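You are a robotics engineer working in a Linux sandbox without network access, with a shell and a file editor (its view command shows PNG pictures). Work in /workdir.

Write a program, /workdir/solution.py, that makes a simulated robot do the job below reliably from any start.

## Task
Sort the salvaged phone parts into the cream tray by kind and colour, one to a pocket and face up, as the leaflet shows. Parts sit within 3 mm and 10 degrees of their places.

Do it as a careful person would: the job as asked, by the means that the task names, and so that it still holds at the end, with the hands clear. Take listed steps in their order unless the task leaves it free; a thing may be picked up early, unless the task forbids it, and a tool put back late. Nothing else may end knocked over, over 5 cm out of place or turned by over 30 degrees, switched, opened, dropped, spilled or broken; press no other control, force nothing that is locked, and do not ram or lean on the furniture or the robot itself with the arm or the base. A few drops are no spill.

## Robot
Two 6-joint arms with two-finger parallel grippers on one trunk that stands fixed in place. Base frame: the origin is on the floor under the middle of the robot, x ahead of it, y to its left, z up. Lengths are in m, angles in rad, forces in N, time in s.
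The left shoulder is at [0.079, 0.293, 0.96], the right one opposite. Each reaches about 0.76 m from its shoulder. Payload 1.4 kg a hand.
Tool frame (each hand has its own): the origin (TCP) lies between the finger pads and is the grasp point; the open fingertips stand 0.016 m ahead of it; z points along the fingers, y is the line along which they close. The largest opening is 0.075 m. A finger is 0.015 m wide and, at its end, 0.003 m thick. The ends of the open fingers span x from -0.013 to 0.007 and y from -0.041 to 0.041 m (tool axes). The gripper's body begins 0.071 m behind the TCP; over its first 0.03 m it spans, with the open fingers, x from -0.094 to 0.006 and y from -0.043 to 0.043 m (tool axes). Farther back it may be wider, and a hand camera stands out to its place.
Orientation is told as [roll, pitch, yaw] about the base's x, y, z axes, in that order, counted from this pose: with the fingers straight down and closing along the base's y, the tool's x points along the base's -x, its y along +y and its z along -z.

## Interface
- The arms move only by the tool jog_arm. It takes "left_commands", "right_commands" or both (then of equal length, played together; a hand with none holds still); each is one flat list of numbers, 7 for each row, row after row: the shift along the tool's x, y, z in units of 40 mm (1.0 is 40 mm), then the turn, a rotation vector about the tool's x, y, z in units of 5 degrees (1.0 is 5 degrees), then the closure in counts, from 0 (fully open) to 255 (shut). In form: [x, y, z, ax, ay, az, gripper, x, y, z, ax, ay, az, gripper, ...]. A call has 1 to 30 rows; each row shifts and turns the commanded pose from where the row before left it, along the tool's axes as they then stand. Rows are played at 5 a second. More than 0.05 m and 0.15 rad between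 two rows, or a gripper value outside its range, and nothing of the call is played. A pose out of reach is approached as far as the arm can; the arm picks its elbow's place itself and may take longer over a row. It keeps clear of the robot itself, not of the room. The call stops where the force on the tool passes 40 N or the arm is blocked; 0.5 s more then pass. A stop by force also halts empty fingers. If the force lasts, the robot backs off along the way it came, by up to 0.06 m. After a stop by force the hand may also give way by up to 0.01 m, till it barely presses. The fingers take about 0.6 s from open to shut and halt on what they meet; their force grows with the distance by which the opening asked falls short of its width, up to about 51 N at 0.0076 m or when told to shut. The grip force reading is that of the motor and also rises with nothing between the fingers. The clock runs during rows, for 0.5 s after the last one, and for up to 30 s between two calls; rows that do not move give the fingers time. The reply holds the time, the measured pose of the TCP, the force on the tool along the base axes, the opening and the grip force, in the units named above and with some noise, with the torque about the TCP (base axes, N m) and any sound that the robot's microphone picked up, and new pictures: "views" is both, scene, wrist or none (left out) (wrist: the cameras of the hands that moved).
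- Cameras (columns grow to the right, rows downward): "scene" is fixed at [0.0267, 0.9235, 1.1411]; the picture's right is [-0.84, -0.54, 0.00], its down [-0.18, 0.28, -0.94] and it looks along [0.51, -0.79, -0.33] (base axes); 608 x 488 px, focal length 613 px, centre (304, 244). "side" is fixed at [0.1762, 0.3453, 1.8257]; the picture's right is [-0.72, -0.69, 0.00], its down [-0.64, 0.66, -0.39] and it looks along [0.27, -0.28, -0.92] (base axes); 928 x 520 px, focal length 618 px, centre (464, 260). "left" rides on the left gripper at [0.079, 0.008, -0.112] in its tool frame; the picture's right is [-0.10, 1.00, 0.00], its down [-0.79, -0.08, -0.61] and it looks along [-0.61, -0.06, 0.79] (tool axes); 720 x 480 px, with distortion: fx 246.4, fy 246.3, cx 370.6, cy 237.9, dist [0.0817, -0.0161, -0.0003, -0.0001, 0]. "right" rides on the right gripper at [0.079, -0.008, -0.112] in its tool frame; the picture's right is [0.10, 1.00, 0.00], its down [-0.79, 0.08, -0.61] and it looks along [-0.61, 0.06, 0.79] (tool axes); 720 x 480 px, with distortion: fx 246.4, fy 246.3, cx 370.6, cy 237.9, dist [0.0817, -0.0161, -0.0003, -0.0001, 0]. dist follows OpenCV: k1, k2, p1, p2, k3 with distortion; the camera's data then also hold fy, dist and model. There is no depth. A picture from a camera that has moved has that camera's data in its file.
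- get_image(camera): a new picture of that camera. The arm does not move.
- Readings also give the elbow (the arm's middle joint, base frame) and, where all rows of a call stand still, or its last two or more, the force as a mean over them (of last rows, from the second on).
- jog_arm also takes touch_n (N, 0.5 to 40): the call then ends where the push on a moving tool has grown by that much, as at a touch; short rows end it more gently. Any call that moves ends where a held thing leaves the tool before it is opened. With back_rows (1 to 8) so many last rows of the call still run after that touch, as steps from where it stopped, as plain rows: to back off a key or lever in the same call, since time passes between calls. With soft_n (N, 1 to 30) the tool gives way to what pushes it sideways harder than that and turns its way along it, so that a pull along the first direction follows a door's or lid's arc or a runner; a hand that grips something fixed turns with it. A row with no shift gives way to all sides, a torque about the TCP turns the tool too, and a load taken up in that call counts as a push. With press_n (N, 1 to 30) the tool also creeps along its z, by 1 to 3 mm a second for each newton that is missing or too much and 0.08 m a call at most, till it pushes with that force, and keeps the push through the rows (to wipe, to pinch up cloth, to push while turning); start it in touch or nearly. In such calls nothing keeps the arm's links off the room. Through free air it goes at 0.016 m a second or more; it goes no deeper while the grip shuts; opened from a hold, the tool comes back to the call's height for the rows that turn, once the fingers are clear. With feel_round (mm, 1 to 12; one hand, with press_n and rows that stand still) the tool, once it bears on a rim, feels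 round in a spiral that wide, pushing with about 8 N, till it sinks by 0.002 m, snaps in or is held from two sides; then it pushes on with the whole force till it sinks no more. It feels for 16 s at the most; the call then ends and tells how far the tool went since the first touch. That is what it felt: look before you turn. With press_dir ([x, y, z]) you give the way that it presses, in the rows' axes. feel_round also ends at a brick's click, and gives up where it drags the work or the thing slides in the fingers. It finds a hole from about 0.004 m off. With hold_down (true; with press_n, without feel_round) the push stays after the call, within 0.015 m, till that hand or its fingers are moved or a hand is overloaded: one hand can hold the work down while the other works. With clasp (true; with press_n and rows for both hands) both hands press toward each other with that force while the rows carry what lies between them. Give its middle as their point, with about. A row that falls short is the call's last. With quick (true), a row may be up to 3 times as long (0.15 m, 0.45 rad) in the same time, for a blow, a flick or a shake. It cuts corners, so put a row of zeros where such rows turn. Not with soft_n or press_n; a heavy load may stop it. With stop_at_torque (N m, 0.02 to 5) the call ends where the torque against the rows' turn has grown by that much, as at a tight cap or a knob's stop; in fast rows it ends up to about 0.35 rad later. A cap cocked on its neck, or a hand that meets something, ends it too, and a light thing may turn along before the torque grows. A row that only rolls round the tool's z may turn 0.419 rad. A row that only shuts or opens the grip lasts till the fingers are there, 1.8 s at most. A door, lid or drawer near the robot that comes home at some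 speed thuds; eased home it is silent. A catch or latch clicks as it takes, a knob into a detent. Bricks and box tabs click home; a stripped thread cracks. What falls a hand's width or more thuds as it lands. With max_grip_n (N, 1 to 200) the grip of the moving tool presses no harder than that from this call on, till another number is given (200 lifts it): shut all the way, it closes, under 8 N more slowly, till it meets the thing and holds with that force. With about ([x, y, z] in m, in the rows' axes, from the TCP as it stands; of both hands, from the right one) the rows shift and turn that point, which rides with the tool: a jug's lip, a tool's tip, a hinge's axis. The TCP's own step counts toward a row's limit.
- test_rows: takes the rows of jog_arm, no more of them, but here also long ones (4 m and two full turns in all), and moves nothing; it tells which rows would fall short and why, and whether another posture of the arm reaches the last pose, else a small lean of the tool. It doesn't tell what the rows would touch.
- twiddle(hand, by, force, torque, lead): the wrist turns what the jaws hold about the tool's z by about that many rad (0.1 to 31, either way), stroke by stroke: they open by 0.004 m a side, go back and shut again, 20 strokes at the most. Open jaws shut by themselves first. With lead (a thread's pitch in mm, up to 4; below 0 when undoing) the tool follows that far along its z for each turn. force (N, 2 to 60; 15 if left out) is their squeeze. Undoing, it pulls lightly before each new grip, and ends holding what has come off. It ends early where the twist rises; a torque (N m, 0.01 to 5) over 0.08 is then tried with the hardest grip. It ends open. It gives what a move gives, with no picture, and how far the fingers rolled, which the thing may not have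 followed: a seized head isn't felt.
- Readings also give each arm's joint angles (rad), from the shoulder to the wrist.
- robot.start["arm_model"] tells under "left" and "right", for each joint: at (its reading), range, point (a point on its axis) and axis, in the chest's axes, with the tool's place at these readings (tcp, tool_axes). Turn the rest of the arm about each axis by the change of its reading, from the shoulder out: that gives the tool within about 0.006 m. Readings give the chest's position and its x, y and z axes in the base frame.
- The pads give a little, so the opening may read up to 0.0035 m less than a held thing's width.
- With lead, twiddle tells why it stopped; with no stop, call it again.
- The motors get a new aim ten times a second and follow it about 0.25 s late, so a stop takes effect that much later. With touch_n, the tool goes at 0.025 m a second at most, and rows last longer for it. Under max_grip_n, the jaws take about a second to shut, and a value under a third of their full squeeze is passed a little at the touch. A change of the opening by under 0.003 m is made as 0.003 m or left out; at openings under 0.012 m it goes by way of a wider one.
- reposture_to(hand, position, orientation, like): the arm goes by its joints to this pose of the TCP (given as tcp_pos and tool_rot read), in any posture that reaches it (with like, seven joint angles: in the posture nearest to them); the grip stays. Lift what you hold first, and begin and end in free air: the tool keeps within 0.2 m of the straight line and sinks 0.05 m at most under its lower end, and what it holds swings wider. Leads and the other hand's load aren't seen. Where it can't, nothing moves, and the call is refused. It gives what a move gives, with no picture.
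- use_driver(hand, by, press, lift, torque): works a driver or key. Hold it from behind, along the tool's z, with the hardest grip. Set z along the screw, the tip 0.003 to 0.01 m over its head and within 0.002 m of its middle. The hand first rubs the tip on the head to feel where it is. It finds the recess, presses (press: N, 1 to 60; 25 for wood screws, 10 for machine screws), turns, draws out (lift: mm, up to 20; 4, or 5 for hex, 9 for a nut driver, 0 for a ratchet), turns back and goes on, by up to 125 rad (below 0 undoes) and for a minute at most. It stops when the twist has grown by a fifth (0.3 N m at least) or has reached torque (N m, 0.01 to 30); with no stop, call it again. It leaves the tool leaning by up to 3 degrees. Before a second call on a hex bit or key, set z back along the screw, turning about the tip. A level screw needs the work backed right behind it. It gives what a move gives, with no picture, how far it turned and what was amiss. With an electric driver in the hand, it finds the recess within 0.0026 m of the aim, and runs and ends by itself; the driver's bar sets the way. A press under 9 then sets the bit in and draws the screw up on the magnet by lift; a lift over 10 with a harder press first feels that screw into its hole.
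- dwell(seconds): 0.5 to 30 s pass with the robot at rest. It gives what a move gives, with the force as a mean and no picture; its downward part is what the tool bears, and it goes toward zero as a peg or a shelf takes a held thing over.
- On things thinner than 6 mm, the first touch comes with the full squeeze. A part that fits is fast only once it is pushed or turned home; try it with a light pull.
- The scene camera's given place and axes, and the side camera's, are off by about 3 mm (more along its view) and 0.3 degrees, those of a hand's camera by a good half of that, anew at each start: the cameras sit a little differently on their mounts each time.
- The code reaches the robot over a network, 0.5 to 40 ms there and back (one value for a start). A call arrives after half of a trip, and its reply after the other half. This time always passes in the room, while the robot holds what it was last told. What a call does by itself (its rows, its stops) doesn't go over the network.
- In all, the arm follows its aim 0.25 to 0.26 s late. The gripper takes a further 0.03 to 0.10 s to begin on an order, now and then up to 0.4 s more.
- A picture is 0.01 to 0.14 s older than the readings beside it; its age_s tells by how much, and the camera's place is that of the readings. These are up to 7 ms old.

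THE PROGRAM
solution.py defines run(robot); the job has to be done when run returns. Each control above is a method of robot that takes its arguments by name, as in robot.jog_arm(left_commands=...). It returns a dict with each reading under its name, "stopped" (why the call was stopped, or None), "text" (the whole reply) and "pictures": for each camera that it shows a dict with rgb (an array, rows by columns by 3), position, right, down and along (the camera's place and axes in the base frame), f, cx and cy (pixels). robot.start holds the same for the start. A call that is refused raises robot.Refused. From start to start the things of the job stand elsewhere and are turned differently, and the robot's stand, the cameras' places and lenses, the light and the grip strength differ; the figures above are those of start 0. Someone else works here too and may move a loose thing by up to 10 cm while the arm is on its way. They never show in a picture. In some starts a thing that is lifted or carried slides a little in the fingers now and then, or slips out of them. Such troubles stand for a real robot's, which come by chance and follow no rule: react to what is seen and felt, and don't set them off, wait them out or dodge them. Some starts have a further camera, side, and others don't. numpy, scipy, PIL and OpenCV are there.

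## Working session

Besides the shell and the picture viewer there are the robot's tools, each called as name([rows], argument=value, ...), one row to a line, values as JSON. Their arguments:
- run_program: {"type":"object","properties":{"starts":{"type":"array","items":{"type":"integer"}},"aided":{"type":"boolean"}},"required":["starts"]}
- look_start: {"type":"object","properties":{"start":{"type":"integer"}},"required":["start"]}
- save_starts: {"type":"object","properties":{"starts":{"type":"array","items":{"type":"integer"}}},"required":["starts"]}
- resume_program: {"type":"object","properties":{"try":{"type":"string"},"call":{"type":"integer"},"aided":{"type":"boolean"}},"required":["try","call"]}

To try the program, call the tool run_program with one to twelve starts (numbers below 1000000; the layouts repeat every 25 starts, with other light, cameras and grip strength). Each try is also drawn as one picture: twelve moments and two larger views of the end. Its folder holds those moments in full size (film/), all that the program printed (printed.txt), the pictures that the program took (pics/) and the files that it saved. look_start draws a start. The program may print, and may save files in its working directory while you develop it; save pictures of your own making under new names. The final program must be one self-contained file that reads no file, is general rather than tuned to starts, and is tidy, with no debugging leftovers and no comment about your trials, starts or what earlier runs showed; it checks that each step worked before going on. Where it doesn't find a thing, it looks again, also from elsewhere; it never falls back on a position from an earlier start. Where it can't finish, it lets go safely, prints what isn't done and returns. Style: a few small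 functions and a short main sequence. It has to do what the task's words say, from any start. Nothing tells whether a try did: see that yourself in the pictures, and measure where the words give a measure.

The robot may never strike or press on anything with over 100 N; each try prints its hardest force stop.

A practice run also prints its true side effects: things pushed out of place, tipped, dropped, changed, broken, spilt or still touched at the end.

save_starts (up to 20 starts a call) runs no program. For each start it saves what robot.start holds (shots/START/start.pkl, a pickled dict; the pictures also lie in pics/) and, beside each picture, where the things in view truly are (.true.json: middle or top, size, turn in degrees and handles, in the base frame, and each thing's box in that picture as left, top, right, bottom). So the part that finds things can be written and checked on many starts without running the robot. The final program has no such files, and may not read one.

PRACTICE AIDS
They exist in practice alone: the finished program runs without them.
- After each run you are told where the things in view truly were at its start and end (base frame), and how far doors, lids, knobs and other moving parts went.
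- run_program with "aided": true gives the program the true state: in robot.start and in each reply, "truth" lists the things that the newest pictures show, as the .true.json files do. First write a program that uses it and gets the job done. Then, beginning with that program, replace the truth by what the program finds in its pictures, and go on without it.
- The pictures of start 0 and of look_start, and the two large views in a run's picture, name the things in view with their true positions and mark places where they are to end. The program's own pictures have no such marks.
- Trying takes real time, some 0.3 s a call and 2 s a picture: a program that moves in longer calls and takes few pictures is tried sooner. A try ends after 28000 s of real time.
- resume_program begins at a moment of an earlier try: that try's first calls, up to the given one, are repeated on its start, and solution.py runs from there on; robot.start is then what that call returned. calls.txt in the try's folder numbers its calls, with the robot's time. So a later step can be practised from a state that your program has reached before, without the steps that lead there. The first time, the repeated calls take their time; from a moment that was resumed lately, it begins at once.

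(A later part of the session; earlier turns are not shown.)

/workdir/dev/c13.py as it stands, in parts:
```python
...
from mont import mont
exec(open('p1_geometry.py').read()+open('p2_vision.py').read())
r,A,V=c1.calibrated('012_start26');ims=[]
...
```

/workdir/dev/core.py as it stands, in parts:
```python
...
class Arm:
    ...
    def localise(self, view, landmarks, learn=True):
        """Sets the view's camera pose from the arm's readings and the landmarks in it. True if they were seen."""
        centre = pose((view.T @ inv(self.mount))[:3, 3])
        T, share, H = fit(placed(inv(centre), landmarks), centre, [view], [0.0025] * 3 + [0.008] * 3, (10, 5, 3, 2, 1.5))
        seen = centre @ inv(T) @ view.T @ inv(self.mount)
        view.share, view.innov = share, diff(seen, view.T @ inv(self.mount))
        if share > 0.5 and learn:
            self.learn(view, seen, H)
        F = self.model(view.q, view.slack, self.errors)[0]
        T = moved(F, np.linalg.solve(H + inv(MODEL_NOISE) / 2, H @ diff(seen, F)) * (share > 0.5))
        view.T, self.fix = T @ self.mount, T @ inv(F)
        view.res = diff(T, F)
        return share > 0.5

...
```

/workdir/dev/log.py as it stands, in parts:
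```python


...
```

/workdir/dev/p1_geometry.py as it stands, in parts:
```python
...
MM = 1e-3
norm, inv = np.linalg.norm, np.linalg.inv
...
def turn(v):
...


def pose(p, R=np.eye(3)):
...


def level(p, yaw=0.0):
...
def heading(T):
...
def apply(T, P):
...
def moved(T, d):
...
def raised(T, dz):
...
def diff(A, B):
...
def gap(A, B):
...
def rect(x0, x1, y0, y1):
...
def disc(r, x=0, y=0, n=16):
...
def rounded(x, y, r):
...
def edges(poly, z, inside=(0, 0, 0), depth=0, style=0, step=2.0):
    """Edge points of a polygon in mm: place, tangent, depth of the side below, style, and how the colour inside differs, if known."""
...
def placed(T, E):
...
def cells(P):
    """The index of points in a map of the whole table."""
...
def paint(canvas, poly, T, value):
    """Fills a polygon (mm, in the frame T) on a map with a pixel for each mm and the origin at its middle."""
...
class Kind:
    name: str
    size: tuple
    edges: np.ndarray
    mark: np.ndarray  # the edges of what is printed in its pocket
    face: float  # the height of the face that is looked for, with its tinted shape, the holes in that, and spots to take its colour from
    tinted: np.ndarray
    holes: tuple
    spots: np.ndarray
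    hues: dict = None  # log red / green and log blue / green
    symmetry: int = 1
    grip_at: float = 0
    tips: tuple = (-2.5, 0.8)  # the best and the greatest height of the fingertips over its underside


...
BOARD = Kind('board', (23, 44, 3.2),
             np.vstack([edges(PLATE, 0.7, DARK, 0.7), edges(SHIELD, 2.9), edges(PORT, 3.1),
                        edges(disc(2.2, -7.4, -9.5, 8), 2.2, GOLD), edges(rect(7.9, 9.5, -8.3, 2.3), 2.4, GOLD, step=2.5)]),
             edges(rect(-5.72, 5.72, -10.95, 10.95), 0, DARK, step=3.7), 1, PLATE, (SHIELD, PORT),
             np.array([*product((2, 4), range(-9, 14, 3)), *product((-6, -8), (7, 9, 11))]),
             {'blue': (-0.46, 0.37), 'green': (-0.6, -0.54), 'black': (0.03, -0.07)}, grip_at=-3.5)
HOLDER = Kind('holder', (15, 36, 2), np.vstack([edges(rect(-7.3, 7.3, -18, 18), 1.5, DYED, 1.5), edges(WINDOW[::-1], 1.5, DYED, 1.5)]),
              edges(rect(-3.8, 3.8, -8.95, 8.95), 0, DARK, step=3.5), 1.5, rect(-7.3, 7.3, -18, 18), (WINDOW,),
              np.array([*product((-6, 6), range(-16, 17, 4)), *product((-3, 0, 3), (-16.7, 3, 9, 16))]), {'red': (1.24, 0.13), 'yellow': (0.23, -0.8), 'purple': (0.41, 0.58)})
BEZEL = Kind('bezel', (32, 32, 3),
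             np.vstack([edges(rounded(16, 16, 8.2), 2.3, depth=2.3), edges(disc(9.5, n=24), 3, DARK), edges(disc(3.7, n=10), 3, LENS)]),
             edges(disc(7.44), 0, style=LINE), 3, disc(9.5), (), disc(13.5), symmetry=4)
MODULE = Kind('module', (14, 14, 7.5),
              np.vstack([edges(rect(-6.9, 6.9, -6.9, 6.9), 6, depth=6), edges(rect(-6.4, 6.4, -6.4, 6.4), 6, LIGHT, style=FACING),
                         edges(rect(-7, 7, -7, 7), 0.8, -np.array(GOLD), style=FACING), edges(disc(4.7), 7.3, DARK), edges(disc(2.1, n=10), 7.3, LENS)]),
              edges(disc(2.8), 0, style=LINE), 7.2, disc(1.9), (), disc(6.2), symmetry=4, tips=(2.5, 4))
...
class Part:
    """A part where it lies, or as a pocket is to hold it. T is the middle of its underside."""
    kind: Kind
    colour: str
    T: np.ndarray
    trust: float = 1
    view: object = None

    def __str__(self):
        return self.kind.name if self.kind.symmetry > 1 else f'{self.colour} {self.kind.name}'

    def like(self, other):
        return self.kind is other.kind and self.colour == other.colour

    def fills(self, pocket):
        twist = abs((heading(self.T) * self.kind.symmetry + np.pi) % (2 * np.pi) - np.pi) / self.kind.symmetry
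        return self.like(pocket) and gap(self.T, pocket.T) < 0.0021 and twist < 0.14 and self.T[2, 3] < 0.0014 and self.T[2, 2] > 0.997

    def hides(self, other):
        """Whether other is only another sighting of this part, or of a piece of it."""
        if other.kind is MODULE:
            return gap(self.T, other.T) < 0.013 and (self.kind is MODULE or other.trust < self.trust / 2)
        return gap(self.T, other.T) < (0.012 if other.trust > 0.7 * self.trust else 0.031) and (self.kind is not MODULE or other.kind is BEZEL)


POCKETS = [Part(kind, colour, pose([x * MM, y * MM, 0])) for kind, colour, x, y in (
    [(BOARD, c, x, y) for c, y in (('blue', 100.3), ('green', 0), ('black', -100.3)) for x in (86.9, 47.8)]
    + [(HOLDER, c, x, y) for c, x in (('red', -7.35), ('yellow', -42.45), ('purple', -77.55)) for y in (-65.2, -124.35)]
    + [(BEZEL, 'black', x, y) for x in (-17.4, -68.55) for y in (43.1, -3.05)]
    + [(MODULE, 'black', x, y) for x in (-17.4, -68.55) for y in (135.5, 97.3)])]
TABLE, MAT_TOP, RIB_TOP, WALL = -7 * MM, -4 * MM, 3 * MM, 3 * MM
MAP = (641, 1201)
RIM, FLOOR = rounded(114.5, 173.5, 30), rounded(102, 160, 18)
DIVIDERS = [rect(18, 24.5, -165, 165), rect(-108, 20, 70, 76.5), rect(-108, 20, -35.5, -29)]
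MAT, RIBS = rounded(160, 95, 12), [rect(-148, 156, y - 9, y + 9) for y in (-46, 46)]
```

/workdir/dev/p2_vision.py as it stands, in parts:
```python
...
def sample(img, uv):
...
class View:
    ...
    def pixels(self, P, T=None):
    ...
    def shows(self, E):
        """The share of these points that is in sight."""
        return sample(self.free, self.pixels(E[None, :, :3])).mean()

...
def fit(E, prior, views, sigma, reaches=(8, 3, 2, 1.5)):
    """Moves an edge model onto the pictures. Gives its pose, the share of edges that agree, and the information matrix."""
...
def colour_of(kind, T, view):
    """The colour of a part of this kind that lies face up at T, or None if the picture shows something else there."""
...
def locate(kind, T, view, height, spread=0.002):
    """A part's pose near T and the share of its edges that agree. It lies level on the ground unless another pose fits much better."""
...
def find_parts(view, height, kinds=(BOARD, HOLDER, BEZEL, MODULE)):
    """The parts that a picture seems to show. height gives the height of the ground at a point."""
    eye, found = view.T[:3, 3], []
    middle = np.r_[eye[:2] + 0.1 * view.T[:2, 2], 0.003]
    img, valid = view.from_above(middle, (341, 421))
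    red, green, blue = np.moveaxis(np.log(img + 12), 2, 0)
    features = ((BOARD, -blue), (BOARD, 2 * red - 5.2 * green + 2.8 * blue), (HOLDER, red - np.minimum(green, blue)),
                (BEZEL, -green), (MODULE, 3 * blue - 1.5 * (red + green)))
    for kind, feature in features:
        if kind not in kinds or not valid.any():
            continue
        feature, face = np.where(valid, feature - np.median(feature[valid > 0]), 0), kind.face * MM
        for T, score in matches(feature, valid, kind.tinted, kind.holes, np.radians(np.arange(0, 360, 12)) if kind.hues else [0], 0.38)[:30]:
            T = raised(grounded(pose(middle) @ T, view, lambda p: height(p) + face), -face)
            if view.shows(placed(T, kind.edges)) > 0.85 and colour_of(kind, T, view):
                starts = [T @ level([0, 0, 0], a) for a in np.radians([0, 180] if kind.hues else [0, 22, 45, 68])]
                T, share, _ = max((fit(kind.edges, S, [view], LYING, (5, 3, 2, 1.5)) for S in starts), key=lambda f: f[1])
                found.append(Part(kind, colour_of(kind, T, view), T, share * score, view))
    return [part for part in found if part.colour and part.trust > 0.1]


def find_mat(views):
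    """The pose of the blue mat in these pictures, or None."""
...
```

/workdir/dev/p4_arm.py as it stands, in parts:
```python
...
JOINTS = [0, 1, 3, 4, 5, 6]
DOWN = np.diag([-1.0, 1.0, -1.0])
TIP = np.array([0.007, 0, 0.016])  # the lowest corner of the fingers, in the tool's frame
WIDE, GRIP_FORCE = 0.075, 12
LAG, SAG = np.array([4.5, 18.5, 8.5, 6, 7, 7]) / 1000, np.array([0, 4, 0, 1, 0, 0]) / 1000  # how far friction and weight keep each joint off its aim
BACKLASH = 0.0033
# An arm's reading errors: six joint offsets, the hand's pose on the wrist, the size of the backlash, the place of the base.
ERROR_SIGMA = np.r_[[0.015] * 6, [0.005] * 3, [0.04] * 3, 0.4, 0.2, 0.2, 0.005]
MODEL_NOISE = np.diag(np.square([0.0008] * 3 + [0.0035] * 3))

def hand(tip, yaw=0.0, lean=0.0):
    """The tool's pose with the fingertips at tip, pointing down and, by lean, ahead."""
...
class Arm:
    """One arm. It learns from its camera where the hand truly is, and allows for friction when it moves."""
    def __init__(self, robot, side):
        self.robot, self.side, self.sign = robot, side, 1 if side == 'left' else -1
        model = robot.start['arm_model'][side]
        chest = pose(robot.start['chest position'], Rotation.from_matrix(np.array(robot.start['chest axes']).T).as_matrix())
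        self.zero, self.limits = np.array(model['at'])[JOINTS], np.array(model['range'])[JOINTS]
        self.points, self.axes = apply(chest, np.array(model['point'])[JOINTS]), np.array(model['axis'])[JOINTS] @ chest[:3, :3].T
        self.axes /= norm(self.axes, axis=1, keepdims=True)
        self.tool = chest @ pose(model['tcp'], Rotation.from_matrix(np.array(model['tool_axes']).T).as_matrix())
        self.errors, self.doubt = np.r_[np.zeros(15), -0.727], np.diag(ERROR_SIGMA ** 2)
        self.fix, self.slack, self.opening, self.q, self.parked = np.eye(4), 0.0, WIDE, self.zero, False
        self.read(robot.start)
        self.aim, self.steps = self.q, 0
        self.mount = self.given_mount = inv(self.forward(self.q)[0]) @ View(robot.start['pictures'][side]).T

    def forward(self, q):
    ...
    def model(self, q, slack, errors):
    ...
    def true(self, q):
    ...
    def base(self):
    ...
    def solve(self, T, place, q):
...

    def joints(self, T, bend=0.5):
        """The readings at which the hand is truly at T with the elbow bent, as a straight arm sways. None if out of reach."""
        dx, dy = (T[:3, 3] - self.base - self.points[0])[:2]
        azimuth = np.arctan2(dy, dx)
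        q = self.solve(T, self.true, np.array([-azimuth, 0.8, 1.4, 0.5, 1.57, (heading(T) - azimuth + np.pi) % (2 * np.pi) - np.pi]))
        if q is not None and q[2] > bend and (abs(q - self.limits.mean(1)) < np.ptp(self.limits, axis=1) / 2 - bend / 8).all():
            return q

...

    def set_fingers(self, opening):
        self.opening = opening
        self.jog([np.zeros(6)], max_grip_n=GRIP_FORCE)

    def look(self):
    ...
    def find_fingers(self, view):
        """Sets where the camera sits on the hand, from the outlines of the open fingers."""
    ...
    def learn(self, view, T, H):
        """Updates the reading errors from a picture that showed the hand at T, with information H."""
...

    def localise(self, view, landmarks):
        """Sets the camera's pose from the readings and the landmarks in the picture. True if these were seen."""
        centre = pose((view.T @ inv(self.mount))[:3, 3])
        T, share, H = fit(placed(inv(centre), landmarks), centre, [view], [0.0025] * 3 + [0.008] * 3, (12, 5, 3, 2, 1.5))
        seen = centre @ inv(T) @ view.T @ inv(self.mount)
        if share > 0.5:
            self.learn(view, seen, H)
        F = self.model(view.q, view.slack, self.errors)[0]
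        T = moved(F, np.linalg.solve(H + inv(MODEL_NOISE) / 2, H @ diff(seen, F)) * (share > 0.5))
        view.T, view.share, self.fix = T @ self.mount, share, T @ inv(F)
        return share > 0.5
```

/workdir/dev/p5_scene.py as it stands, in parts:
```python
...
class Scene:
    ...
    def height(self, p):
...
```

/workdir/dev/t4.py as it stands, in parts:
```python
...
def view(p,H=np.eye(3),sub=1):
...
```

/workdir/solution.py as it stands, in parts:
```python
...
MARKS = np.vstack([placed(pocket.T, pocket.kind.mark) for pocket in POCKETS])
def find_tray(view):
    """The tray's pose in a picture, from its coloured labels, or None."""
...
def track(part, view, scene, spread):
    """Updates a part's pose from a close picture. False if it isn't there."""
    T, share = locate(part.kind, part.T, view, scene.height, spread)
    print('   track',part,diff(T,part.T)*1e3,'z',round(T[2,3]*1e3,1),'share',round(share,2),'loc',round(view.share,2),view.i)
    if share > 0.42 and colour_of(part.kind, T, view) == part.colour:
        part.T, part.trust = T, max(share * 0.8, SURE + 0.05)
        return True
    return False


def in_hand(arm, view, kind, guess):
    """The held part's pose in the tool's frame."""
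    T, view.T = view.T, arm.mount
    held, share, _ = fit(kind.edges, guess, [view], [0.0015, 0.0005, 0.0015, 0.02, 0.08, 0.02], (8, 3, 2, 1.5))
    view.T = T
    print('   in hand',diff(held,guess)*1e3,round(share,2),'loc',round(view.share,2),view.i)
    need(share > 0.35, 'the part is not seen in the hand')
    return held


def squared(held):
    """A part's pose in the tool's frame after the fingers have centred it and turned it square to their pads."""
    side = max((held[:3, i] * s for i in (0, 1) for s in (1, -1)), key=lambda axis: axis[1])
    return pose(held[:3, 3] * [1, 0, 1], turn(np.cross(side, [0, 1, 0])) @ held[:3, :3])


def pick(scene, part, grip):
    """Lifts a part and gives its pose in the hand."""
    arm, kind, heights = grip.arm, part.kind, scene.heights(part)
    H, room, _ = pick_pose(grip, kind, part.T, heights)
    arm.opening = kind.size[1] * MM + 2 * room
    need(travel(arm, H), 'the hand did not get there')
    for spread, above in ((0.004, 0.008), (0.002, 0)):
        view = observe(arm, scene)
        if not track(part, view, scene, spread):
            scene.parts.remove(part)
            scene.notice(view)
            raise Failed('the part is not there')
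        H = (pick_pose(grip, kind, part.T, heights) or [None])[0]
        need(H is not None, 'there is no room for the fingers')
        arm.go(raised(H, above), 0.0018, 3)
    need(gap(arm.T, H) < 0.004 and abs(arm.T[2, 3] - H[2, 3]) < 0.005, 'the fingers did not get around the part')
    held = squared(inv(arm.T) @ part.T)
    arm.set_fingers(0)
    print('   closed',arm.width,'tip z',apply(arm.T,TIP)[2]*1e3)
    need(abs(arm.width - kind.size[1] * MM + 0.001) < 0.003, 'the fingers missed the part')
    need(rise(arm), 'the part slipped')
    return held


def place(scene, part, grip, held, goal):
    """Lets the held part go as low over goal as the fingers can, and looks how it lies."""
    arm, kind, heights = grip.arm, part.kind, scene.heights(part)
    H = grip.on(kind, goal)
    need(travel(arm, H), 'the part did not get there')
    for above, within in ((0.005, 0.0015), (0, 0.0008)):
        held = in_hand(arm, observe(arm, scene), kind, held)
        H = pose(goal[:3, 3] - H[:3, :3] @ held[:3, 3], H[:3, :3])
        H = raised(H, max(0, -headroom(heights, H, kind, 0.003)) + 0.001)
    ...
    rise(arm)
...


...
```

```bash
cd /workdir/dev; mkdir -p bak; cp p*.py x_main.py log.py bak/; python - <<'E'
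import re
def sub(f,a,b,n=1):
    s=open(f).read();assert a in s,(f,a);open(f,'w').write(s.replace(a,b) if n==0 else s.replace(a,b,n))
sub('p1_geometry.py',"    grip_at: float = 0\n","    grip_at: tuple = (0, 0)  # where to take it by its ends, and by its sides\n")
sub('p1_geometry.py',"grip_at=-3.5)","grip_at=(-3.5, -4))")
sub('p1_geometry.py',"    view: object = None\n","")
sub('p2_vision.py',"share * score, view))","share * score))")
s=open('p4_arm.py').read()
a=s.index("    def joints(self");b=s.index("    def set_fingers")
s=s[:a]+'''    def joints(self, T, margin=0.015):
        """The readings at which the hand is truly at T with the elbow bent, as a straight arm sways. None if out of reach."""
        dx, dy = (T[:3, 3] - self.base - self.points[0])[:2]
        azimuth = np.arctan2(dy, dx)
        q = self.solve(T, self.true, np.array([-azimuth, 0.8, 1.4, 0.5, 1.57, (heading(T) - azimuth + np.pi) % (2 * np.pi) - np.pi]))
        if q is not None and q[2] > 0.42 + 2 * margin and (abs(q - self.limits.mean(1)) < np.ptp(self.limits, axis=1) / 2 - margin).all():
            return q

    def strain(self, T):
        """How awkward a pose is for the arm: infinite out of reach, or where the camera would come near the leaflet."""
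        q = self.joints(T, 0.12)
        if q is None or np.arcsin(T[0, 2]) < min(0.55, 9 * (apply(T, TIP)[0] - 0.055)) - 0.02 and abs(T[1, 3]) < 0.25 and T[0, 3] > 0.04:
            return np.inf
        return 0.25 / (q[2] - 0.4) + (abs(2 * (q - self.limits.mean(1)) / np.ptp(self.limits, axis=1)) ** 4).sum() / 2

    def read(self, reply):
        T = pose(reply[self.side + '_tcp_pos'], Rotation.from_euler('xyz', reply[self.side + '_tool_rot']).as_matrix() @ DOWN)
        q = np.array(reply[self.side + '_joint angles'])[JOINTS]
        F, J = self.forward(q)
        weights = np.array([20, 20, 20, 4, 4, 4])
        q = q + np.linalg.lstsq(np.vstack([J * weights[:, None], np.eye(6)]), np.r_[diff(T, F) * weights, np.zeros(6)], rcond=None)[0]
        self.slack = np.clip(self.slack + self.q[0] - q[0], -BACKLASH, BACKLASH)
        self.q, self.width = q, reply[self.side + '_grip_width']

    def jog(self, steps, **options):
        rows = [float(v) for step in steps for v in (*step, 255 * (1 - self.opening / WIDE))]
        reply = self.robot.jog_arm(**{self.side + '_commands': rows}, views='none', **options)
        self.read(reply)
        if reply['stopped']:
            self.aim, self.steps = self.q, 0
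        return not reply['stopped']

    def drive(self, aim):
        """Takes the commanded pose to that of the joint angles aim, with an even rise or fall. False if the arm was stopped."""
        A, B = self.forward(self.aim)[0], self.forward(aim)[0]
        n = int(max(norm((B - A)[:3, 3]) / 0.03, abs(aim - self.aim).sum() / 0.14)) + 1
        path = [self.forward(q)[0] for q in np.linspace(self.aim, aim, n + 1)]
        path = [raised(T, z - T[2, 3]) for T, z in zip(path, np.linspace(A[2, 3], B[2, 3], n + 1))]
        steps = [diff(inv(a) @ b, np.eye(4)) / ([0.04] * 3 + [np.radians(5)] * 3) for a, b in zip(path, path[1:] + [B])]
        self.aim = aim
        return all(self.jog(steps[i:i + 30]) for i in range(0, len(steps), 30))

    def step(self, change):
        """Turns the joints by change, allowing for their friction, and learns from the result where the robot's own aim lies."""
        way, before = np.sign(change) * (abs(change) > 0.001), self.q
        urge = np.maximum(self.urge * way, 0)
        if not self.drive(self.q + change + way * (LAG + urge) - SAG):
            return False
        self.steps += 1
        self.urge = way * np.minimum(urge + 0.0025, 0.01) * ((self.q - before) * way < 0.001)
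        self.aim = self.aim + abs(way) * np.clip(self.q + way * LAG - SAG - self.aim, -0.02, 0.02) * max(0.1, 1 / (self.steps + 0.5))
        return True

    def miss(self, T):
        """From the fingertips' pose to theirs at T."""
        return diff(T @ pose(TIP), self.T @ pose(TIP))

    def go(self, T, within=0.008, tries=4):
        for _ in range(tries):
            q = self.joints(T)
            if q is None or not self.step(q - self.q):
                return False
            if norm(self.miss(T)[:3]) < within:
                return True
        return False

    def settle(self, T, within, depth, tries=16):
        """Creeps up on T, to within so much sideways and in height. As a joint that turns stops a little off, it turns few of them."""
        weights = 1 / np.array([within, within, depth, 0.05, 0.05, 0.045])
        for leeway in np.linspace(1, 1.7, tries):
            F, J = self.true(self.q)
            miss = self.miss(T) * weights
            if max(norm(miss[:2]), *abs(miss[2:])) < leeway:
                return True
            J = np.vstack([J[:3] + np.cross(J[3:].T, F[:3, :3] @ TIP).T, J[3:]]) * weights[:, None]
            changes = [np.linalg.pinv(J * used) @ miss * used for used in list(product((0, 1), repeat=6))[1:]]
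            if not self.step(min(changes, key=lambda d: norm(miss - J @ d) ** 2 + norm(J * (SCATTER * (d != 0) + 0.1 * abs(d))) ** 2)):
                break
        return False

'''+s[b:]
s=s.replace("BACKLASH = 0.0033","SCATTER, BACKLASH = np.array([2, 3, 4.5, 3, 2.5, 2]) / 1000, 0.0033")
s=s.replace("self.aim, self.steps = self.q, 0\n        self.mount","self.aim, self.steps, self.urge = self.q, 0, np.zeros(6)\n        self.mount")
s=s.replace('''        centre = pose((view.T @ inv(self.mount))[:3, 3])
''','''        centre = pose((view.T @ inv(self.mount))[:3, 3])
        sight = view.T[:3, 3] - landmarks[:, :3]
        landmarks = landmarks[sight[:, 2] / norm(sight, axis=1) > 0.4]
        if len(landmarks) < 40:
            landmarks = landmarks[:0]
''')
s=s.replace("view.T, view.share, self.fix = T @ self.mount, share, T @ inv(F)","view.T, self.fix = T @ self.mount, T @ inv(F)")
open('p4_arm.py','w').write(s)
E
grep -n "def sample" -A3 p2_vision.py; python - <<'E'
import cv2,numpy as np
try: print(cv2.remap(np.zeros((5,5),np.float32),np.zeros((0,3),np.float32),np.zeros((0,3),np.float32),cv2.INTER_CUBIC))
except Exception as e: print(str(e)[:100])
E
ls ../runs/019_start26
```

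```text
18:def sample(img, uv):
19-    uv = uv.astype(np.float32)
20-    return cv2.remap(img, uv[..., 0], uv[..., 1], cv2.INTER_CUBIC if img.dtype == np.float32 else cv2.INTER_NEAREST)
21-
OpenCV(4.12.0) /io/opencv/modules/imgproc/src/imgwarp.cpp:1703: error: (-215:Assertion failed) !_map
D.pkl
calls.txt
film
film.png
log.pkl
pics
printed.txt
solution.py
views.pkl
```

```bash
cd /workdir/dev; python - <<'E'
s=open('p4_arm.py').read()
a=s.index("    def localise(self")
s=s[:a]+'''    def localise(self, view, landmarks):
        """Sets the camera's pose from the readings and the landmarks in the picture. Gives the share of these that agree, None if few are in sight."""
        centre, sight = pose((view.T @ inv(self.mount))[:3, 3]), view.T[:3, 3] - landmarks[:, :3]
        landmarks = landmarks[(sight[:, 2] > 0.4 * norm(sight, axis=1)) & view.shows(landmarks)]
        self.fix = np.eye(4)
        if len(landmarks) < 40:
            return None
        T, share, H = fit(placed(inv(centre), landmarks), centre, [view], [0.0025] * 3 + [0.008] * 3, (12, 5, 3, 2, 1.5))
        if share > FOUND:
            seen = centre @ inv(T) @ view.T @ inv(self.mount)
            self.learn(view, seen, H)
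            F = self.model(view.q, view.slack, self.errors)[0]
            T = moved(F, np.linalg.solve(H + inv(MODEL_NOISE) / 2, H @ diff(seen, F)))
            view.T, self.fix = T @ self.mount, T @ inv(F)
        return share
'''
s=s.replace("MODEL_NOISE = ","FOUND = 0.45  # the share of a model's edges that must agree with a picture\nMODEL_NOISE = ")
open('p4_arm.py','w').write(s)
s=open('p2_vision.py').read()
s=s.replace('''        """The share of these points that is in sight."""
        return sample(self.free, self.pixels(E[None, :, :3])).mean()''','''        """Which of these points are in sight."""
        return sample(self.free, self.pixels(E[None, :, :3]))[0] > 0''')
s=s.replace("view.shows(placed(T, kind.edges)) > 0.85","view.shows(placed(T, kind.edges)).mean() > 0.85")
open('p2_vision.py','w').write(s)
s=open('p1_geometry.py').read()
s=s.replace('''    def like(self, other):''','''    def outline(self, margin=0):
        x, y = np.array(self.kind.size[:2]) / 2 + margin
        return rounded(x, y, 2 + margin + 6 * (self.kind is BEZEL))

    def touches(self, other, margin):
        a, b = ((part.outline(margin / 2) @ part.T[:2, :2].T + part.T[:2, 3] / MM).astype(np.float32) for part in (self, other))
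        return cv2.intersectConvexConvex(a, b)[0] > 0

    def like(self, other):''')
open('p1_geometry.py','w').write(s)
E
cat > p5_scene.py <<'E'


# ---------------------------------------------------------------- what is known of the table

SURE = 0.25
WORK_AREA = 0.5  # how far to either side of the tray's middle parts are looked for


def in_tray(T):
    return (abs(T[:2, 3]) < RIM.max(0) * MM).all()


class Scene:
    def __init__(self):
        self.parts, self.mats, self.surveys = [], {}, 0
        self.draw_ground()

    def draw_ground(self):
        self.ground, here = np.full(MAP, TABLE, np.float32), np.eye(4)
        layers = [(poly, T, z) for T in self.mats.values() for poly, z in ((MAT, MAT_TOP), (RIBS[0], RIB_TOP), (RIBS[1], RIB_TOP))]
        layers += [(RIM, here, 0.01), (FLOOR, here, 0)] + [(poly, here, 0.008) for poly in DIVIDERS]
        for pocket in POCKETS:
            x, y = np.array(pocket.kind.size[:2]) / 2
            layers += [(rect(-x - 3, x + 3, -y - 3, y + 3), pocket.T, WALL), (rect(-x - 1, x + 1, -y - 1, y + 1), pocket.T, 0)]
        for poly, T, z in layers:
            paint(self.ground, poly, T, z)

    def height(self, p):
        return self.ground[cells(p)]

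    def notice(self, view, kinds=(BOARD, HOLDER, BEZEL, MODULE)):
        """Adds the parts in a picture. Of two that take up the same place, the one that was seen better stays."""
        seated = [part for part in self.parts if part not in self.loose()]
        parts = self.loose() + [part for part in find_parts(view, self.height, kinds) if abs(part.T[1, 3]) < WORK_AREA]
        self.parts = seated
        for part in sorted(parts, key=lambda part: -part.trust):
            if not any(other.hides(part) for other in self.parts):
                self.parts.append(part)

    def heights(self, without):
        """The ground with the other parts on it."""
        heights = self.ground.copy()
        for part in sorted(self.parts, key=lambda part: part.T[2, 3] + part.kind.size[2] * MM):
            if part is not without and part.trust > SURE:
                x, y, z = part.kind.size
                paint(heights, part.outline(), part.T, part.T[2, 3] + z * MM + norm(part.T[2, :2] * [x, y]) * MM / 2)
        return np.maximum(heights, self.ground)

    def filling(self, pocket):
        return next((part for part in self.parts if part.trust > SURE and part.fills(pocket)), None)

    def loose(self):
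        return [part for part in self.parts if part.trust <= SURE or not any(part.fills(pocket) for pocket in POCKETS)]

    def in_the_way(self, part, pocket):
        """A loose part that lies on this part or its pocket, or close beside them."""
        return next((other for other in self.loose() if other is not part and other.trust > SURE and (
            other.touches(pocket, 6) or other.touches(part, 6) and other.kind.size[2] > part.kind.size[2])), None)

    def landmarks(self):
        parts = [self.filling(pocket) for pocket in POCKETS]
        return np.vstack([placed(part.T, part.kind.edges[::3]) if part else placed(pocket.T, pocket.kind.mark) for part, pocket in zip(parts, POCKETS)])
E
cat > p6_plan.py <<'E'


# ---------------------------------------------------------------- choosing grips

HOVER = 0.03
LEANS = np.radians([0, 8, 16, 22, 27, 32, 37, 43, 50])
RESTS = [level([-0.17, y, TABLE]) for y in (0.03, -0.04, 0.1, -0.11, 0, 0.065, -0.075, 0.17, -0.18)]  # where parts may wait on the table


@dataclass
class Grip:
    arm: Arm
    kind: Kind
    lean: float
    quarter: int  # quarter turns of the hand against the part

    @property
    def width(self):
        return self.kind.size[1 - self.quarter % 2] * MM

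    def on(self, T, slide=0):
        """The hand's pose on a part at T, with the middle of what the slanting fingertips touch at the part's gripping point."""
        kind, across = self.kind, self.quarter % 2
        rise = (1.5 - max(kind.tips[0], -1) + (kind is MODULE) * 4) * MM
        ahead = (min(rise / np.tan(self.lean + 0.07), 0.015 * np.cos(self.lean)) - rise * np.tan(self.lean)) / 2
        if kind is MODULE or T[2, 2] > 0.975:
            middle = np.array([0, 0, kind.size[2] * MM / 2])
            T = level(apply(T, middle) - middle, heading(T))
        point = level(np.r_[kind.grip_at, 0] * np.eye(3)[across] * MM, self.quarter * np.pi / 2)
        return T @ point @ hand([slide - ahead, 0, kind.tips[0] * MM], 0, self.lean)

    def headroom(self, heights, H, room):
        """The least height of the fingers over what lies under them, as they close from room beside the part."""
        t, u, v = np.meshgrid([0, 0.06, 0.15, 0.3, 0.5, 0.8], np.linspace(0, 1, 12), np.linspace(0, 1, 7))
        x, y = 0.008 - u * (0.017 + 0.022 * t), self.width / 2 + 0.001 + v * (room + 0.003 + 0.0055 * t)
        P = apply(H, np.vstack([np.stack([x, side * y, 0.016 - 0.03 * t], -1).reshape(-1, 3) for side in (1, -1)]))
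        return (P[:, 2] - heights[cells(P)]).min()

    def around(self, T, heights):
        """For picking a part up: a price for the squeeze, the hand's pose, how far what lies there holds it up, and the room beside each finger."""
        options = []
        for room, slide in product((0.005, 0.003), (0, -0.003, 0.003)):
            H = self.on(T, slide)
            lift = max(0, -self.headroom(heights, H, room))
            if lift < (self.kind.tips[1] - self.kind.tips[0] + 3 * in_tray(T)) * MM:
                options.append((100 * lift + 150 * (0.005 - room + abs(slide)), H, lift, room))
        return min(options, key=lambda option: option[0], default=(np.inf, None, 0, 0))


def hovering(H):
    return raised(H, max(0, HOVER - apply(H, TIP)[2]))


def grips(arms, kind, T, heights=None, across=False):
    """The grips with which a part can be set down at T or, given the heights around it, picked up there, with their prices."""
    found = {}
    for arm, lean, quarter in product(arms, LEANS, range(0, 4, 1 if across or kind.symmetry > 1 else 2)):
        grip = Grip(arm, kind, lean, quarter)
        price, H = (0, grip.on(T)) if heights is None else grip.around(T, heights)[:2]
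        if price < np.inf and (price := price + arm.strain(H)) < np.inf and arm.strain(hovering(H)) < np.inf:
            key = arm, lean, quarter * (kind.symmetry == 1)
            price += 0.6 * lean ** 2 + 0.1 * arm.parked + key[2] % 2
            found[key] = min(found.get(key, (np.inf,)), (price, grip), key=lambda f: f[0])
    return found


def link(picks, places):
    """The cheapest way to carry a part: its price, and the grips as they stand to the part at the two ends."""
    ways = [(picks[key][0] + places[key][0], picks[key][1], places[key][1]) for key in picks if key in places]
    return min(ways, key=lambda way: way[0], default=(np.inf, None, None))


def free_rests(heights):
    spots = np.c_[disc(0.038, n=60), np.zeros(60)] * np.linspace(0, 1, 12)[:, None, None]
    return [T for T in RESTS if heights[cells(apply(T, spots.reshape(-1, 3)))].max() < TABLE + MM]


def plan(arms, scene, part, goal):
    """The next move toward goal, or aside if that is None: two grips and where it ends. Where one grip won't do, it ends on the table."""
    kind, heights = part.kind, scene.heights(part)
    across = kind.symmetry == 1 and (part.T[2, 2] < 0.975 or not grips(arms, kind, part.T, heights))
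    picks, places = grips(arms, kind, part.T, heights, across), {} if goal is None else grips(arms, kind, goal)
    best = *link(picks, places), goal
    for rest in free_rests(heights)[::-1 if goal is None else 1]:
        if best[0] < np.inf or not picks:
            break
        for yaw in np.radians(range(0, 360 // kind.symmetry, 45)):
            T = rest @ level([0, 0, 0], yaw)
            there = grips(arms, kind, T, heights, across)
            price, *first = link(picks, there)
            best = min(best, (price + (0 if goal is None else link(there, places)[0]), *first, T), key=lambda way: way[0])
    return best[1:]
E
cat > p7_moves.py <<'E'


# ---------------------------------------------------------------- looking

def rise(arm):
    return apply(arm.T, TIP)[2] > HOVER - 0.008 or arm.go(hovering(arm.T))


def travel(arm, H):
    arm.parked = False
    return rise(arm) and arm.go(hovering(H), 0.006)


def park(arm):
    if not arm.parked:
        rise(arm)
        arm.parked = arm.go(hand(arm.base + [0.3, 0.45 * arm.sign, 0.86]), 0.03)


def take_turn(arms, arm):
    for other in arms:
        if other is not arm:
            park(other)
    arm.parked = False


def observe(arm, scene):
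    view = arm.look()
    arm.localise(view, scene.landmarks())
    return view


def track(part, view, scene, spread):
    """Updates a part's pose from a close picture. False if it isn't there."""
    T, share = locate(part.kind, part.T, view, scene.height, spread)
    if colour_of(part.kind, T, view) == part.colour and share > 0.42 or share > 0.6 and gap(T, part.T) < 0.003:
        part.T, part.trust = T, max(share * 0.8, SURE + 0.05)
        return True
    return False


def calibrate(arm):
    """Finds the tray with this arm's camera, and so where the hand truly is."""
    for x, y, z in ((0.42, 0.05 + 0.08 * arm.sign, 0.93), (0.40, 0.05, 0.86), (0.36, 0.1 * arm.sign, 0.9), (0.46, 0.14 * arm.sign, 0.9)):
        arm.go(hand(arm.base + [x, y, z], 0, 0.15), 0.02)
        view = arm.look()
        T = find_tray(view) if arm.find_fingers(view) else None
        if T is not None:
            view.T = inv(T) @ view.T
            if (arm.localise(view, MARKS) or 0) > FOUND:
                return True
    return False


def look_down(arm, scene, spots, yaw=0):
    """Pictures from over these spots on the table."""
    views = []
    for x, y in spots:
        H = min((hand([x, y, 0.06], yaw, lean) for lean in LEANS), key=lambda H: arm.strain(H) + H[0, 2])
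        if arm.strain(H) < np.inf and rise(arm) and arm.go(H, 0.012):
            views.append(observe(arm, scene))
    return views


def survey(arm, scene):
    """Looks over this arm's half of the table, each time from other places, for its mat and the parts."""
    shift, yaw = ((0, 0), (0.025, 0.6), (-0.025, -0.6))[scene.surveys % 3]
    rows = enumerate((0.03, 0.2, 0.36) if arm.sign > 0 else (-0.09, -0.26, -0.42))
    spots = [(x, y + shift) for k, y in rows for x in np.linspace(-0.15 - shift, 0.63 + arm.base[0] if k else 0.04, 4 if k else 3)[::(-1) ** k]]
    views = look_down(arm, scene, spots, yaw)
    mat = find_mat(views)
    if mat is not None:
        scene.mats[arm.side] = mat
        scene.draw_ground()
    for view in views:
        scene.notice(view)


def search_table(arms, scene):
    scene.parts = [part for part in scene.parts if part not in scene.loose()]
    for arm in sorted(arms, key=lambda arm: arm.parked):
        take_turn(arms, arm)
        survey(arm, scene)
    scene.surveys += 1


def check_tray(arms, scene):
    """Looks at each part in the tray again, and forgets those that aren't there."""
    views = []
    for arm in sorted(arms, key=lambda arm: arm.parked):
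        take_turn(arms, arm)
        views += look_down(arm, scene, [(x, y) for y in ((0.11, 0.02) if arm.sign > 0 else (-0.1,)) for x in (-0.09, 0.02)])
    for part in [part for part in scene.parts if in_tray(part.T)]:
        clear = [view for view in views if view.shows(placed(part.T, part.kind.edges)).mean() > 0.9]
        if not any(track(part, view, scene, 0.002) for view in sorted(clear, key=lambda view: gap(view.T, part.T))[:2]):
            scene.parts.remove(part)


# ---------------------------------------------------------------- moving parts

class Failed(Exception):
    pass


def need(condition, trouble):
    if not condition:
        raise Failed(trouble)


def holding(grip):
    return grip.arm.opening == 0 and abs(grip.arm.width - grip.width + 0.001) < 0.003


def in_hand(grip, view, guess):
    """The held part's pose in the tool's frame."""
    T, view.T = view.T, grip.arm.mount
    for spread in (1, 3):
        sigma = np.array([0.0015, 0.0005 / spread, 0.0015, 0.02, 0.08, 0.02]) * spread
        held, share, _ = fit(grip.kind.edges, guess, [view], sigma, (8 * spread, 5, 3, 2, 1.5))
        if share > FOUND:
            break
    view.T = T
    need(share > 0.35, 'it is not seen in the hand')
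    return held


def squared(held):
    """A part's pose in the tool's frame after the fingers have centred it and turned it square to their pads."""
    side = max((held[:3, i] * s for i in (0, 1) for s in (1, -1)), key=lambda axis: axis[1])
    return pose(held[:3, 3] * [1, 0, 1], turn(np.cross(side, [0, 1, 0])) @ held[:3, :3])


def pick(scene, part, grip):
    """Lifts a part and gives its pose in the hand."""
    arm = grip.arm
    _, H, lift, room = grip.around(part.T, scene.heights(part))
    arm.opening = grip.width + 2 * room
    need(travel(arm, H), 'the hand did not get there')
    for spread, above in ((0.004, 0.009), (0.002, 0.002)):
        view = observe(arm, scene)
        need(track(part, view, scene, spread), 'it is not there')
        error = part.T[2, 3] - scene.height(part.T[:3, 3])
        if abs(error) < 0.004 and part.T[2, 2] > 0.997 and not in_tray(part.T):
            part.T, arm.fix = raised(part.T, -error), raised(arm.fix, -error)
        _, H, lift, _ = grip.around(part.T, scene.heights(part))
        need(H is not None, 'there is no room for the fingers')
        need(arm.settle(raised(H, lift + above * (lift > 0 or above > 0.002)), 0.001 + above / 5, 0.001 + above / 5), 'the hand did not settle')
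    for _ in range(3 * (lift > 0)):
        arm.go(raised(H, lift - 0.002 * (part.kind is not MODULE)), tries=1)
        if arm.miss(H)[2] + lift > -0.001:
            break
    held = squared(inv(arm.T) @ part.T)
    arm.set_fingers(0)
    need(holding(grip), 'the fingers missed it')
    part.trust = 0
    need(rise(arm), 'it slipped')
    return held


def place(scene, part, grip, held, goal):
    """Lets the held part go as low over goal as the fingers can, and looks how it lies."""
    arm, heights, exact = grip.arm, scene.heights(part), in_tray(goal)
    H = grip.on(goal)
    need(travel(arm, H) and holding(grip), 'it did not get there')
    for above in (0.005, 0, 0, 0, 0):
        held = in_hand(grip, observe(arm, scene), held)
        H = pose(goal[:3, 3] - H[:3, :3] @ held[:3, 3], H[:3, :3])
        H = raised(H, max(-grip.headroom(heights, H, 0.003), 0) + 0.0013)
        there = norm(arm.miss(H)[:2]) < (0.0011 if exact else 0.005) and arm.miss(H)[2] > -0.0025
        if there:
            break
        arm.settle(raised(H, above), 0.0007 + above / 5 if exact else 0.003, 0.0013 + above / 5)
        need(holding(grip), 'it slipped')
    need(there, 'the hand did not settle')
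    let_go(scene, part, grip, held)
    need(track(part, observe(arm, scene), scene, 0.002), 'it is not where it was put')


def let_go(scene, part, grip, held):
    T = grip.arm.T @ held
    part.T = level([*T[:2, 3], scene.height(T[:3, 3])], heading(T))
    grip.arm.set_fingers(grip.width + 0.006)
    rise(grip.arm)


def put_down(scene, part, grip):
    """Sets down what the hand still holds, at a free place on the table if it can get to one."""
    arm = grip.arm
    poses = [grip.on(T @ level([0, 0, 0], yaw)) for T in free_rests(scene.heights(part)) for yaw in np.radians(range(0, 360, 45))]
    H = min(poses, key=arm.strain, default=arm.T)
    if arm.strain(H) < np.inf:
        travel(arm, H)
    arm.go(raised(arm.T, 0.001 - grip.headroom(scene.heights(part), arm.T, 0.003)), 0.003)
    let_go(scene, part, grip, inv(grip.on(np.eye(4))))


def carry(arms, scene, part, goal):
    """Takes a part one move toward goal. After a mishap it lets go safely and finds out where things are."""
    first, last, end = plan(arms, scene, part, goal)
    if first is None:
        print(f'No grip reaches the {part}.')
        return search_table(arms, scene)
    arm = first.arm
    take_turn(arms, arm)
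    try:
        place(scene, part, last, pick(scene, part, first), end)
    except Failed as trouble:
        print(f'Trouble with the {part}: {trouble}.')
        if arm.opening == 0 and arm.width > 0.005 and part.trust == 0:
            put_down(scene, part, last)
        arm.set_fingers(first.width + 0.008)
        rise(arm)
        if not track(part, observe(arm, scene), scene, 0.004):
            part.trust = 0
            search_table(arms, scene)


def fill(arms, scene, pocket):
    part = None
    for _ in range(8):
        if scene.filling(pocket):
            return
        if part not in scene.loose():
            alike = [part for part in scene.loose() if part.like(pocket)]
            part = min(alike, key=lambda part: gap(part.T, pocket.T) - 10 * min(part.trust, SURE), default=None)
        if part is None:
            search_table(arms, scene)
        elif other := scene.in_the_way(part, pocket):
            carry(arms, scene, other, None)
        else:
            carry(arms, scene, part, pocket.T)


def run(robot):
    scene, arms = Scene(), [Arm(robot, side) for side in ('left', 'right')]
    for arm in arms:
        take_turn(arms, arm)
        if not calibrate(arm):
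            print('Not done: the tray was not found, so no part was sorted.')
            return
        survey(arm, scene)
    scene.surveys += 1
    for _ in range(3):
        for pocket in POCKETS:
            fill(arms, scene, pocket)
        check_tray(arms, scene)
        empty = [str(pocket) for pocket in POCKETS if not scene.filling(pocket)]
        if not empty:
            break
    for arm in arms:
        park(arm)
    print(f'Not done: no {", ".join(empty)} in its pocket.' if empty else 'All parts are in their pockets.')
E
cat > log.py <<'E'


# ================================================================ development wrapper
import pickle, sys, time
np.set_printoptions(precision=1,suppress=True,linewidth=200)
class Recorder:
    def __init__(s,robot):
        s.r=robot;s.start=robot.start;s.Refused=robot.Refused;s.log=[];s.views=[];s.notes=open('notes.txt','w');s.scenes=[]
    def __getattr__(s,name):
        def call(**k):
            o=getattr(s.r,name)(**k)
            s.log.append((name,k,{**o,'pictures':{c:{a:b for a,b in p.items() if a!='rgb'} for c,p in o.get('pictures',{}).items()}}))
            if o['stopped']: note('   STOPPED',str(o['stopped'])[:150])
            elif 'sound' in o['text'] or 'heard' in o['text']: note('   SOUND',[l for l in o['text'].split('\n') if 'sound' in l or 'heard' in l])
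            return o
        return call
    def save(s):
        pickle.dump((s.start,s.log),open('log.pkl','wb'))
        pickle.dump([(i,a.side,a.mount,w,v.T,getattr(v,'share',0),n) for i,a,w,v,n in s.views],open('views.pkl','wb'))
        pickle.dump(s.scenes,open('scenes.pkl','wb'));s.notes.close()
REC=None
def note(*a): print(len(REC.log),*a,file=REC.notes,flush=True)
def mm(T,O=np.eye(4)): return diff(T,O)*1e3
def wrap(owner,name):
    def deco(f):
        g=globals() if owner is None else None
        old=g[name] if g else getattr(owner,name)
        new=lambda *a,**k:f(old,*a,**k)
        g.__setitem__(name,new) if g else setattr(owner,name,new)
    return deco
class Light: pass
@wrap(Arm,'look')
def _(old,a):
    r=REC
    for k,e in enumerate(r.views[:-30]):
        if isinstance(e[3],View): l=Light();l.T=e[3].T;l.share=getattr(e[3],'share',0);r.views[k]=(*e[:3],l,e[4])
    v=old(a);v.i=len(r.log)-1;v.share=None
    r.views.append((v.i,a,a.width,v,sys._getframe(3).f_code.co_name));return v
@wrap(Arm,'localise')
def _(old,a,v,L):
    T=v.T;s=old(a,v,L);v.share=s and round(s,2);v.jump=mm(v.T@inv(a.mount),T@inv(a.mount))[:3];return s
@wrap(Arm,'settle')
def _(old,a,T,*p,**k):
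    n=len(REC.log);o=old(a,T,*p,**k);note('   settle',o,len(REC.log)-n,-a.miss(T)*1e3);return o
@wrap(Arm,'go')
def _(old,a,T,*p,**k):
    o=old(a,T,*p,**k)
    if not o: note('   go failed',a.joints(T) is None,-a.miss(T)*1e3)
    return o
@wrap(Arm,'set_fingers')
def _(old,a,w):
    old(a,w);note('   fingers',w and round(w*1e3),'width',round(a.width*1e3,1),'tip',apply(a.T,TIP)*1e3)
@wrap(None,'locate')
def _(old,kind,T,v,*p):
    S,s=old(kind,T,v,*p);note('   locate',kind.name,colour_of(kind,S,v),'share',round(s,2),'moved',mm(S,T)[[0,1,2,5]],'z',round(S[2,3]*1e3,1),'tilt',round(np.degrees(np.arccos(S[2,2])),1),'| loc',v.share,v.jump,'view',v.i);return S,s
_fit=fit
@wrap(None,'fit')
def _(old,*a):
    global LASTFIT
    LASTFIT=old(*a);return LASTFIT
@wrap(None,'in_hand')
def _(old,g,v,guess):
    try: return old(g,v,guess)
    finally: note('   in hand',mm(LASTFIT[0],guess),'share',round(LASTFIT[1],2),'| loc',v.share,v.jump,'view',v.i)
@wrap(None,'plan')
def _(old,arms,scene,part,goal):
    t=time.time();o=a,b,end=old(arms,scene,part,goal)
    note('PLAN',part,mm(part.T),round(part.trust,2),a and (a.arm.side,round(np.degrees(a.lean)),a.quarter,b.quarter),'to',end is not None and mm(end)[[0,1,5]],'s',round(time.time()-t,1))
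    REC.scenes.append((len(REC.log),dict(scene.mats),[(p.kind.name,p.colour,p.T,p.trust) for p in scene.parts]));return o
@wrap(None,'let_go')
def _(old,scene,part,grip,held):
    T=grip.arm.T@held;g=min(POCKETS,key=lambda p:gap(p.T,T));part.released=T
    if in_tray(T): note('   RELEASE',part,mm(T,g.T))
    old(scene,part,grip,held)
@wrap(None,'place')
def _(old,scene,part,grip,held,goal):
    old(scene,part,grip,held,goal);note('   LIES',part,mm(part.T,goal),in_tray(goal) and ('seated' if part not in scene.loose() else 'NOT SEATED'))
@wrap(None,'need')
def _(old,c,t):
    if not c: note('FAILED',t)
    old(c,t)
@wrap(None,'survey')
def _(old,arm,scene):
    note('SURVEY',arm.side);old(arm,scene)
    note('   mats',{k:mm(T)[[0,1,5]] for k,T in scene.mats.items()})
    for p in scene.loose():
        if p.T[1,3]*arm.sign>-.03: note('   seen',p,mm(p.T),round(p.trust,2))
@wrap(None,'check_tray')
def _(old,arms,scene):
    note('CHECK');old(arms,scene)
    for k in POCKETS:
        p=min(scene.parts,key=lambda p:gap(p.T,k.T));note('   FINAL',k,p,mm(p.T,k.T),round(p.trust,2),p.fills(k))
    note('   base',[(a.side,a.base*1e3,a.errors[0]*1e3) for a in arms])
@wrap(None,'run')
def _(old,robot):
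    global REC
    REC=Recorder(robot);t=time.time()
    try: old(REC)
    finally: note('END',round(time.time()-t),'s');REC.save()
E
cat > build.sh <<'E'
cd /workdir/dev; cat p[0-9]_*.py $1 log.py > ../solution.py; python -m py_compile ../solution.py
E
sh build.sh
```

```text
(no output)
```

run_program(starts=[26])

```text
start 26: the program crashed; ended at 3436 s after 2201 calls; force stops 1, the hardest at 40 N; side effects: none; picture: runs/020_start26/film.png
truly, at the start (base frame, m): charge port board middle [0.571, -0.363, 0.732], turned 66.0 degrees; charge port board middle [0.635, -0.377, 0.732], turned -119.0 degrees; charge port board middle [0.545, 0.338, 0.732], turned 100.0 degrees; charge port board middle [0.607, 0.338, 0.732], turned 101.0 degrees; charge port board middle [0.549, 0.246, 0.732], turned -84.0 degrees; charge port board middle [0.422, 0.338, 0.732], turned -96.0 degrees; dual sim holder middle [0.53, -0.259, 0.731], turned -104.0 degrees; dual sim holder middle [0.596, -0.274, 0.731], turned 78.0 degrees; dual sim holder middle [0.511, -0.351, 0.731], turned 75.0 degrees; dual sim holder middle [0.363, 0.338, 0.731], turned -111.0 degrees; dual sim holder middle [0.657, -0.287, 0.731], turned -113.0 degrees; dual sim holder middle [0.605, 0.246, 0.731], turned 75.0 degrees; camera bezel middle [0.415, -0.234, 0.731], turned -121.0 degrees; camera module middle [0.387, 0.188, 0.726], turned -65.0 degrees; camera bezel middle [0.39, -0.323, 0.731], turned -90.0 degrees; camera module middle [0.477, -0.365, 0.727], turned 30.0 degrees
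truly, at the end (base frame, m): charge port board middle [0.513, 0.088, 0.731], turned -75.0 degrees; charge port board middle [0.635, -0.377, 0.732], turned -119.0 degrees; charge port board middle [0.311, 0.057, 0.722], turned -18.0 degrees; charge port board middle [0.508, -0.017, 0.731], turned -11.0 degrees; charge port board middle [0.487, -0.149, 0.731], turned -107.0 degrees; charge port board middle [0.422, 0.339, 0.732], turned -97.0 degrees; dual sim holder middle [0.518, -0.115, 0.731], turned -93.0 degrees; dual sim holder middle [0.596, -0.274, 0.731], turned 78.0 degrees; dual sim holder middle [0.35, -0.039, 0.73], turned 165.0 degrees; dual sim holder middle [0.363, 0.34, 0.731], turned -111.0 degrees; dual sim holder middle [0.657, -0.287, 0.731], turned -113.0 degrees; dual sim holder middle [0.604, 0.246, 0.731], turned 74.0 degrees; camera bezel middle [0.415, -0.234, 0.731], turned -121.0 degrees; camera module middle [0.375, 0.198, 0.727], turned -57.0 degrees; camera bezel middle [0.39, -0.323, 0.731], turned -90.0 degrees; camera module middle [0.477, -0.365, 0.727], turned 30.0 degrees
ew=lambda *a,**k:f(old,*a,**k)
                      ~^^^^^^^^^^^^
  File "solution.py", line 1118, in _
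    try: old(REC)
         ~~~^^^^^
  File "solution.py", line 1013, in run
    fill(arms, scene, pocket)
    ~~~~^^^^^^^^^^^^^^^^^^^^^
  File "solution.py", line 999, in fill
    carry(arms, scene, part, pocket.T)
    ~~~~~^^^^^^^^^^^^^^^^^^^^^^^^^^^^^
  File "solution.py", line 983, in carry
    search_table(arms, scene)
    ~~~~~~~~~~~~^^^^^^^^^^^^^
  File "solution.py", line 851, in search_table
    survey(arm, scene)
    ~~~~~~^^^^^^^^^^^^
  File "solution.py", line 1048, in <lambda>
    new=lambda *a,**k:f(old,*a,**k)
                      ~^^^^^^^^^^^^
  File "solution.py", line 1104, in _
    note('SURVEY',arm.side);old(arm,scene)
                            ~~~^^^^^^^^^^^
  File "solution.py", line 839, in survey
    mat = find_mat(views)
  File "solution.py", line 377, in find_mat
    blue = (blueness > np.percentile(blueness[count > 0], 35) + 0.3) & (count > 0)
                       ~~~~~~~~~~~~~^^^^^^^^^^^^^^^^^^^^^^^^^
    return _quantile_unchecked(
        a, q, axis, out, overwrite_input, method, keepdims, weights)
    return _ureduce(a,
                    func=_quantile_ureduce_func,
    ...<5 lines>...
                    overwrite_input=overwrite_input,
                    method=method)
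    r = func(a, **kwargs)
    result = _quantile(arr,
                       quantiles=q,
    ...<2 lines>...
                       out=out,
                       weights=wgt)
    slices_having_nans = np.isnan(arr[-1, ...])
                                  ~~~^^^^^^^^^
IndexError: index -1 is out of bounds for axis 0 with size 0
```

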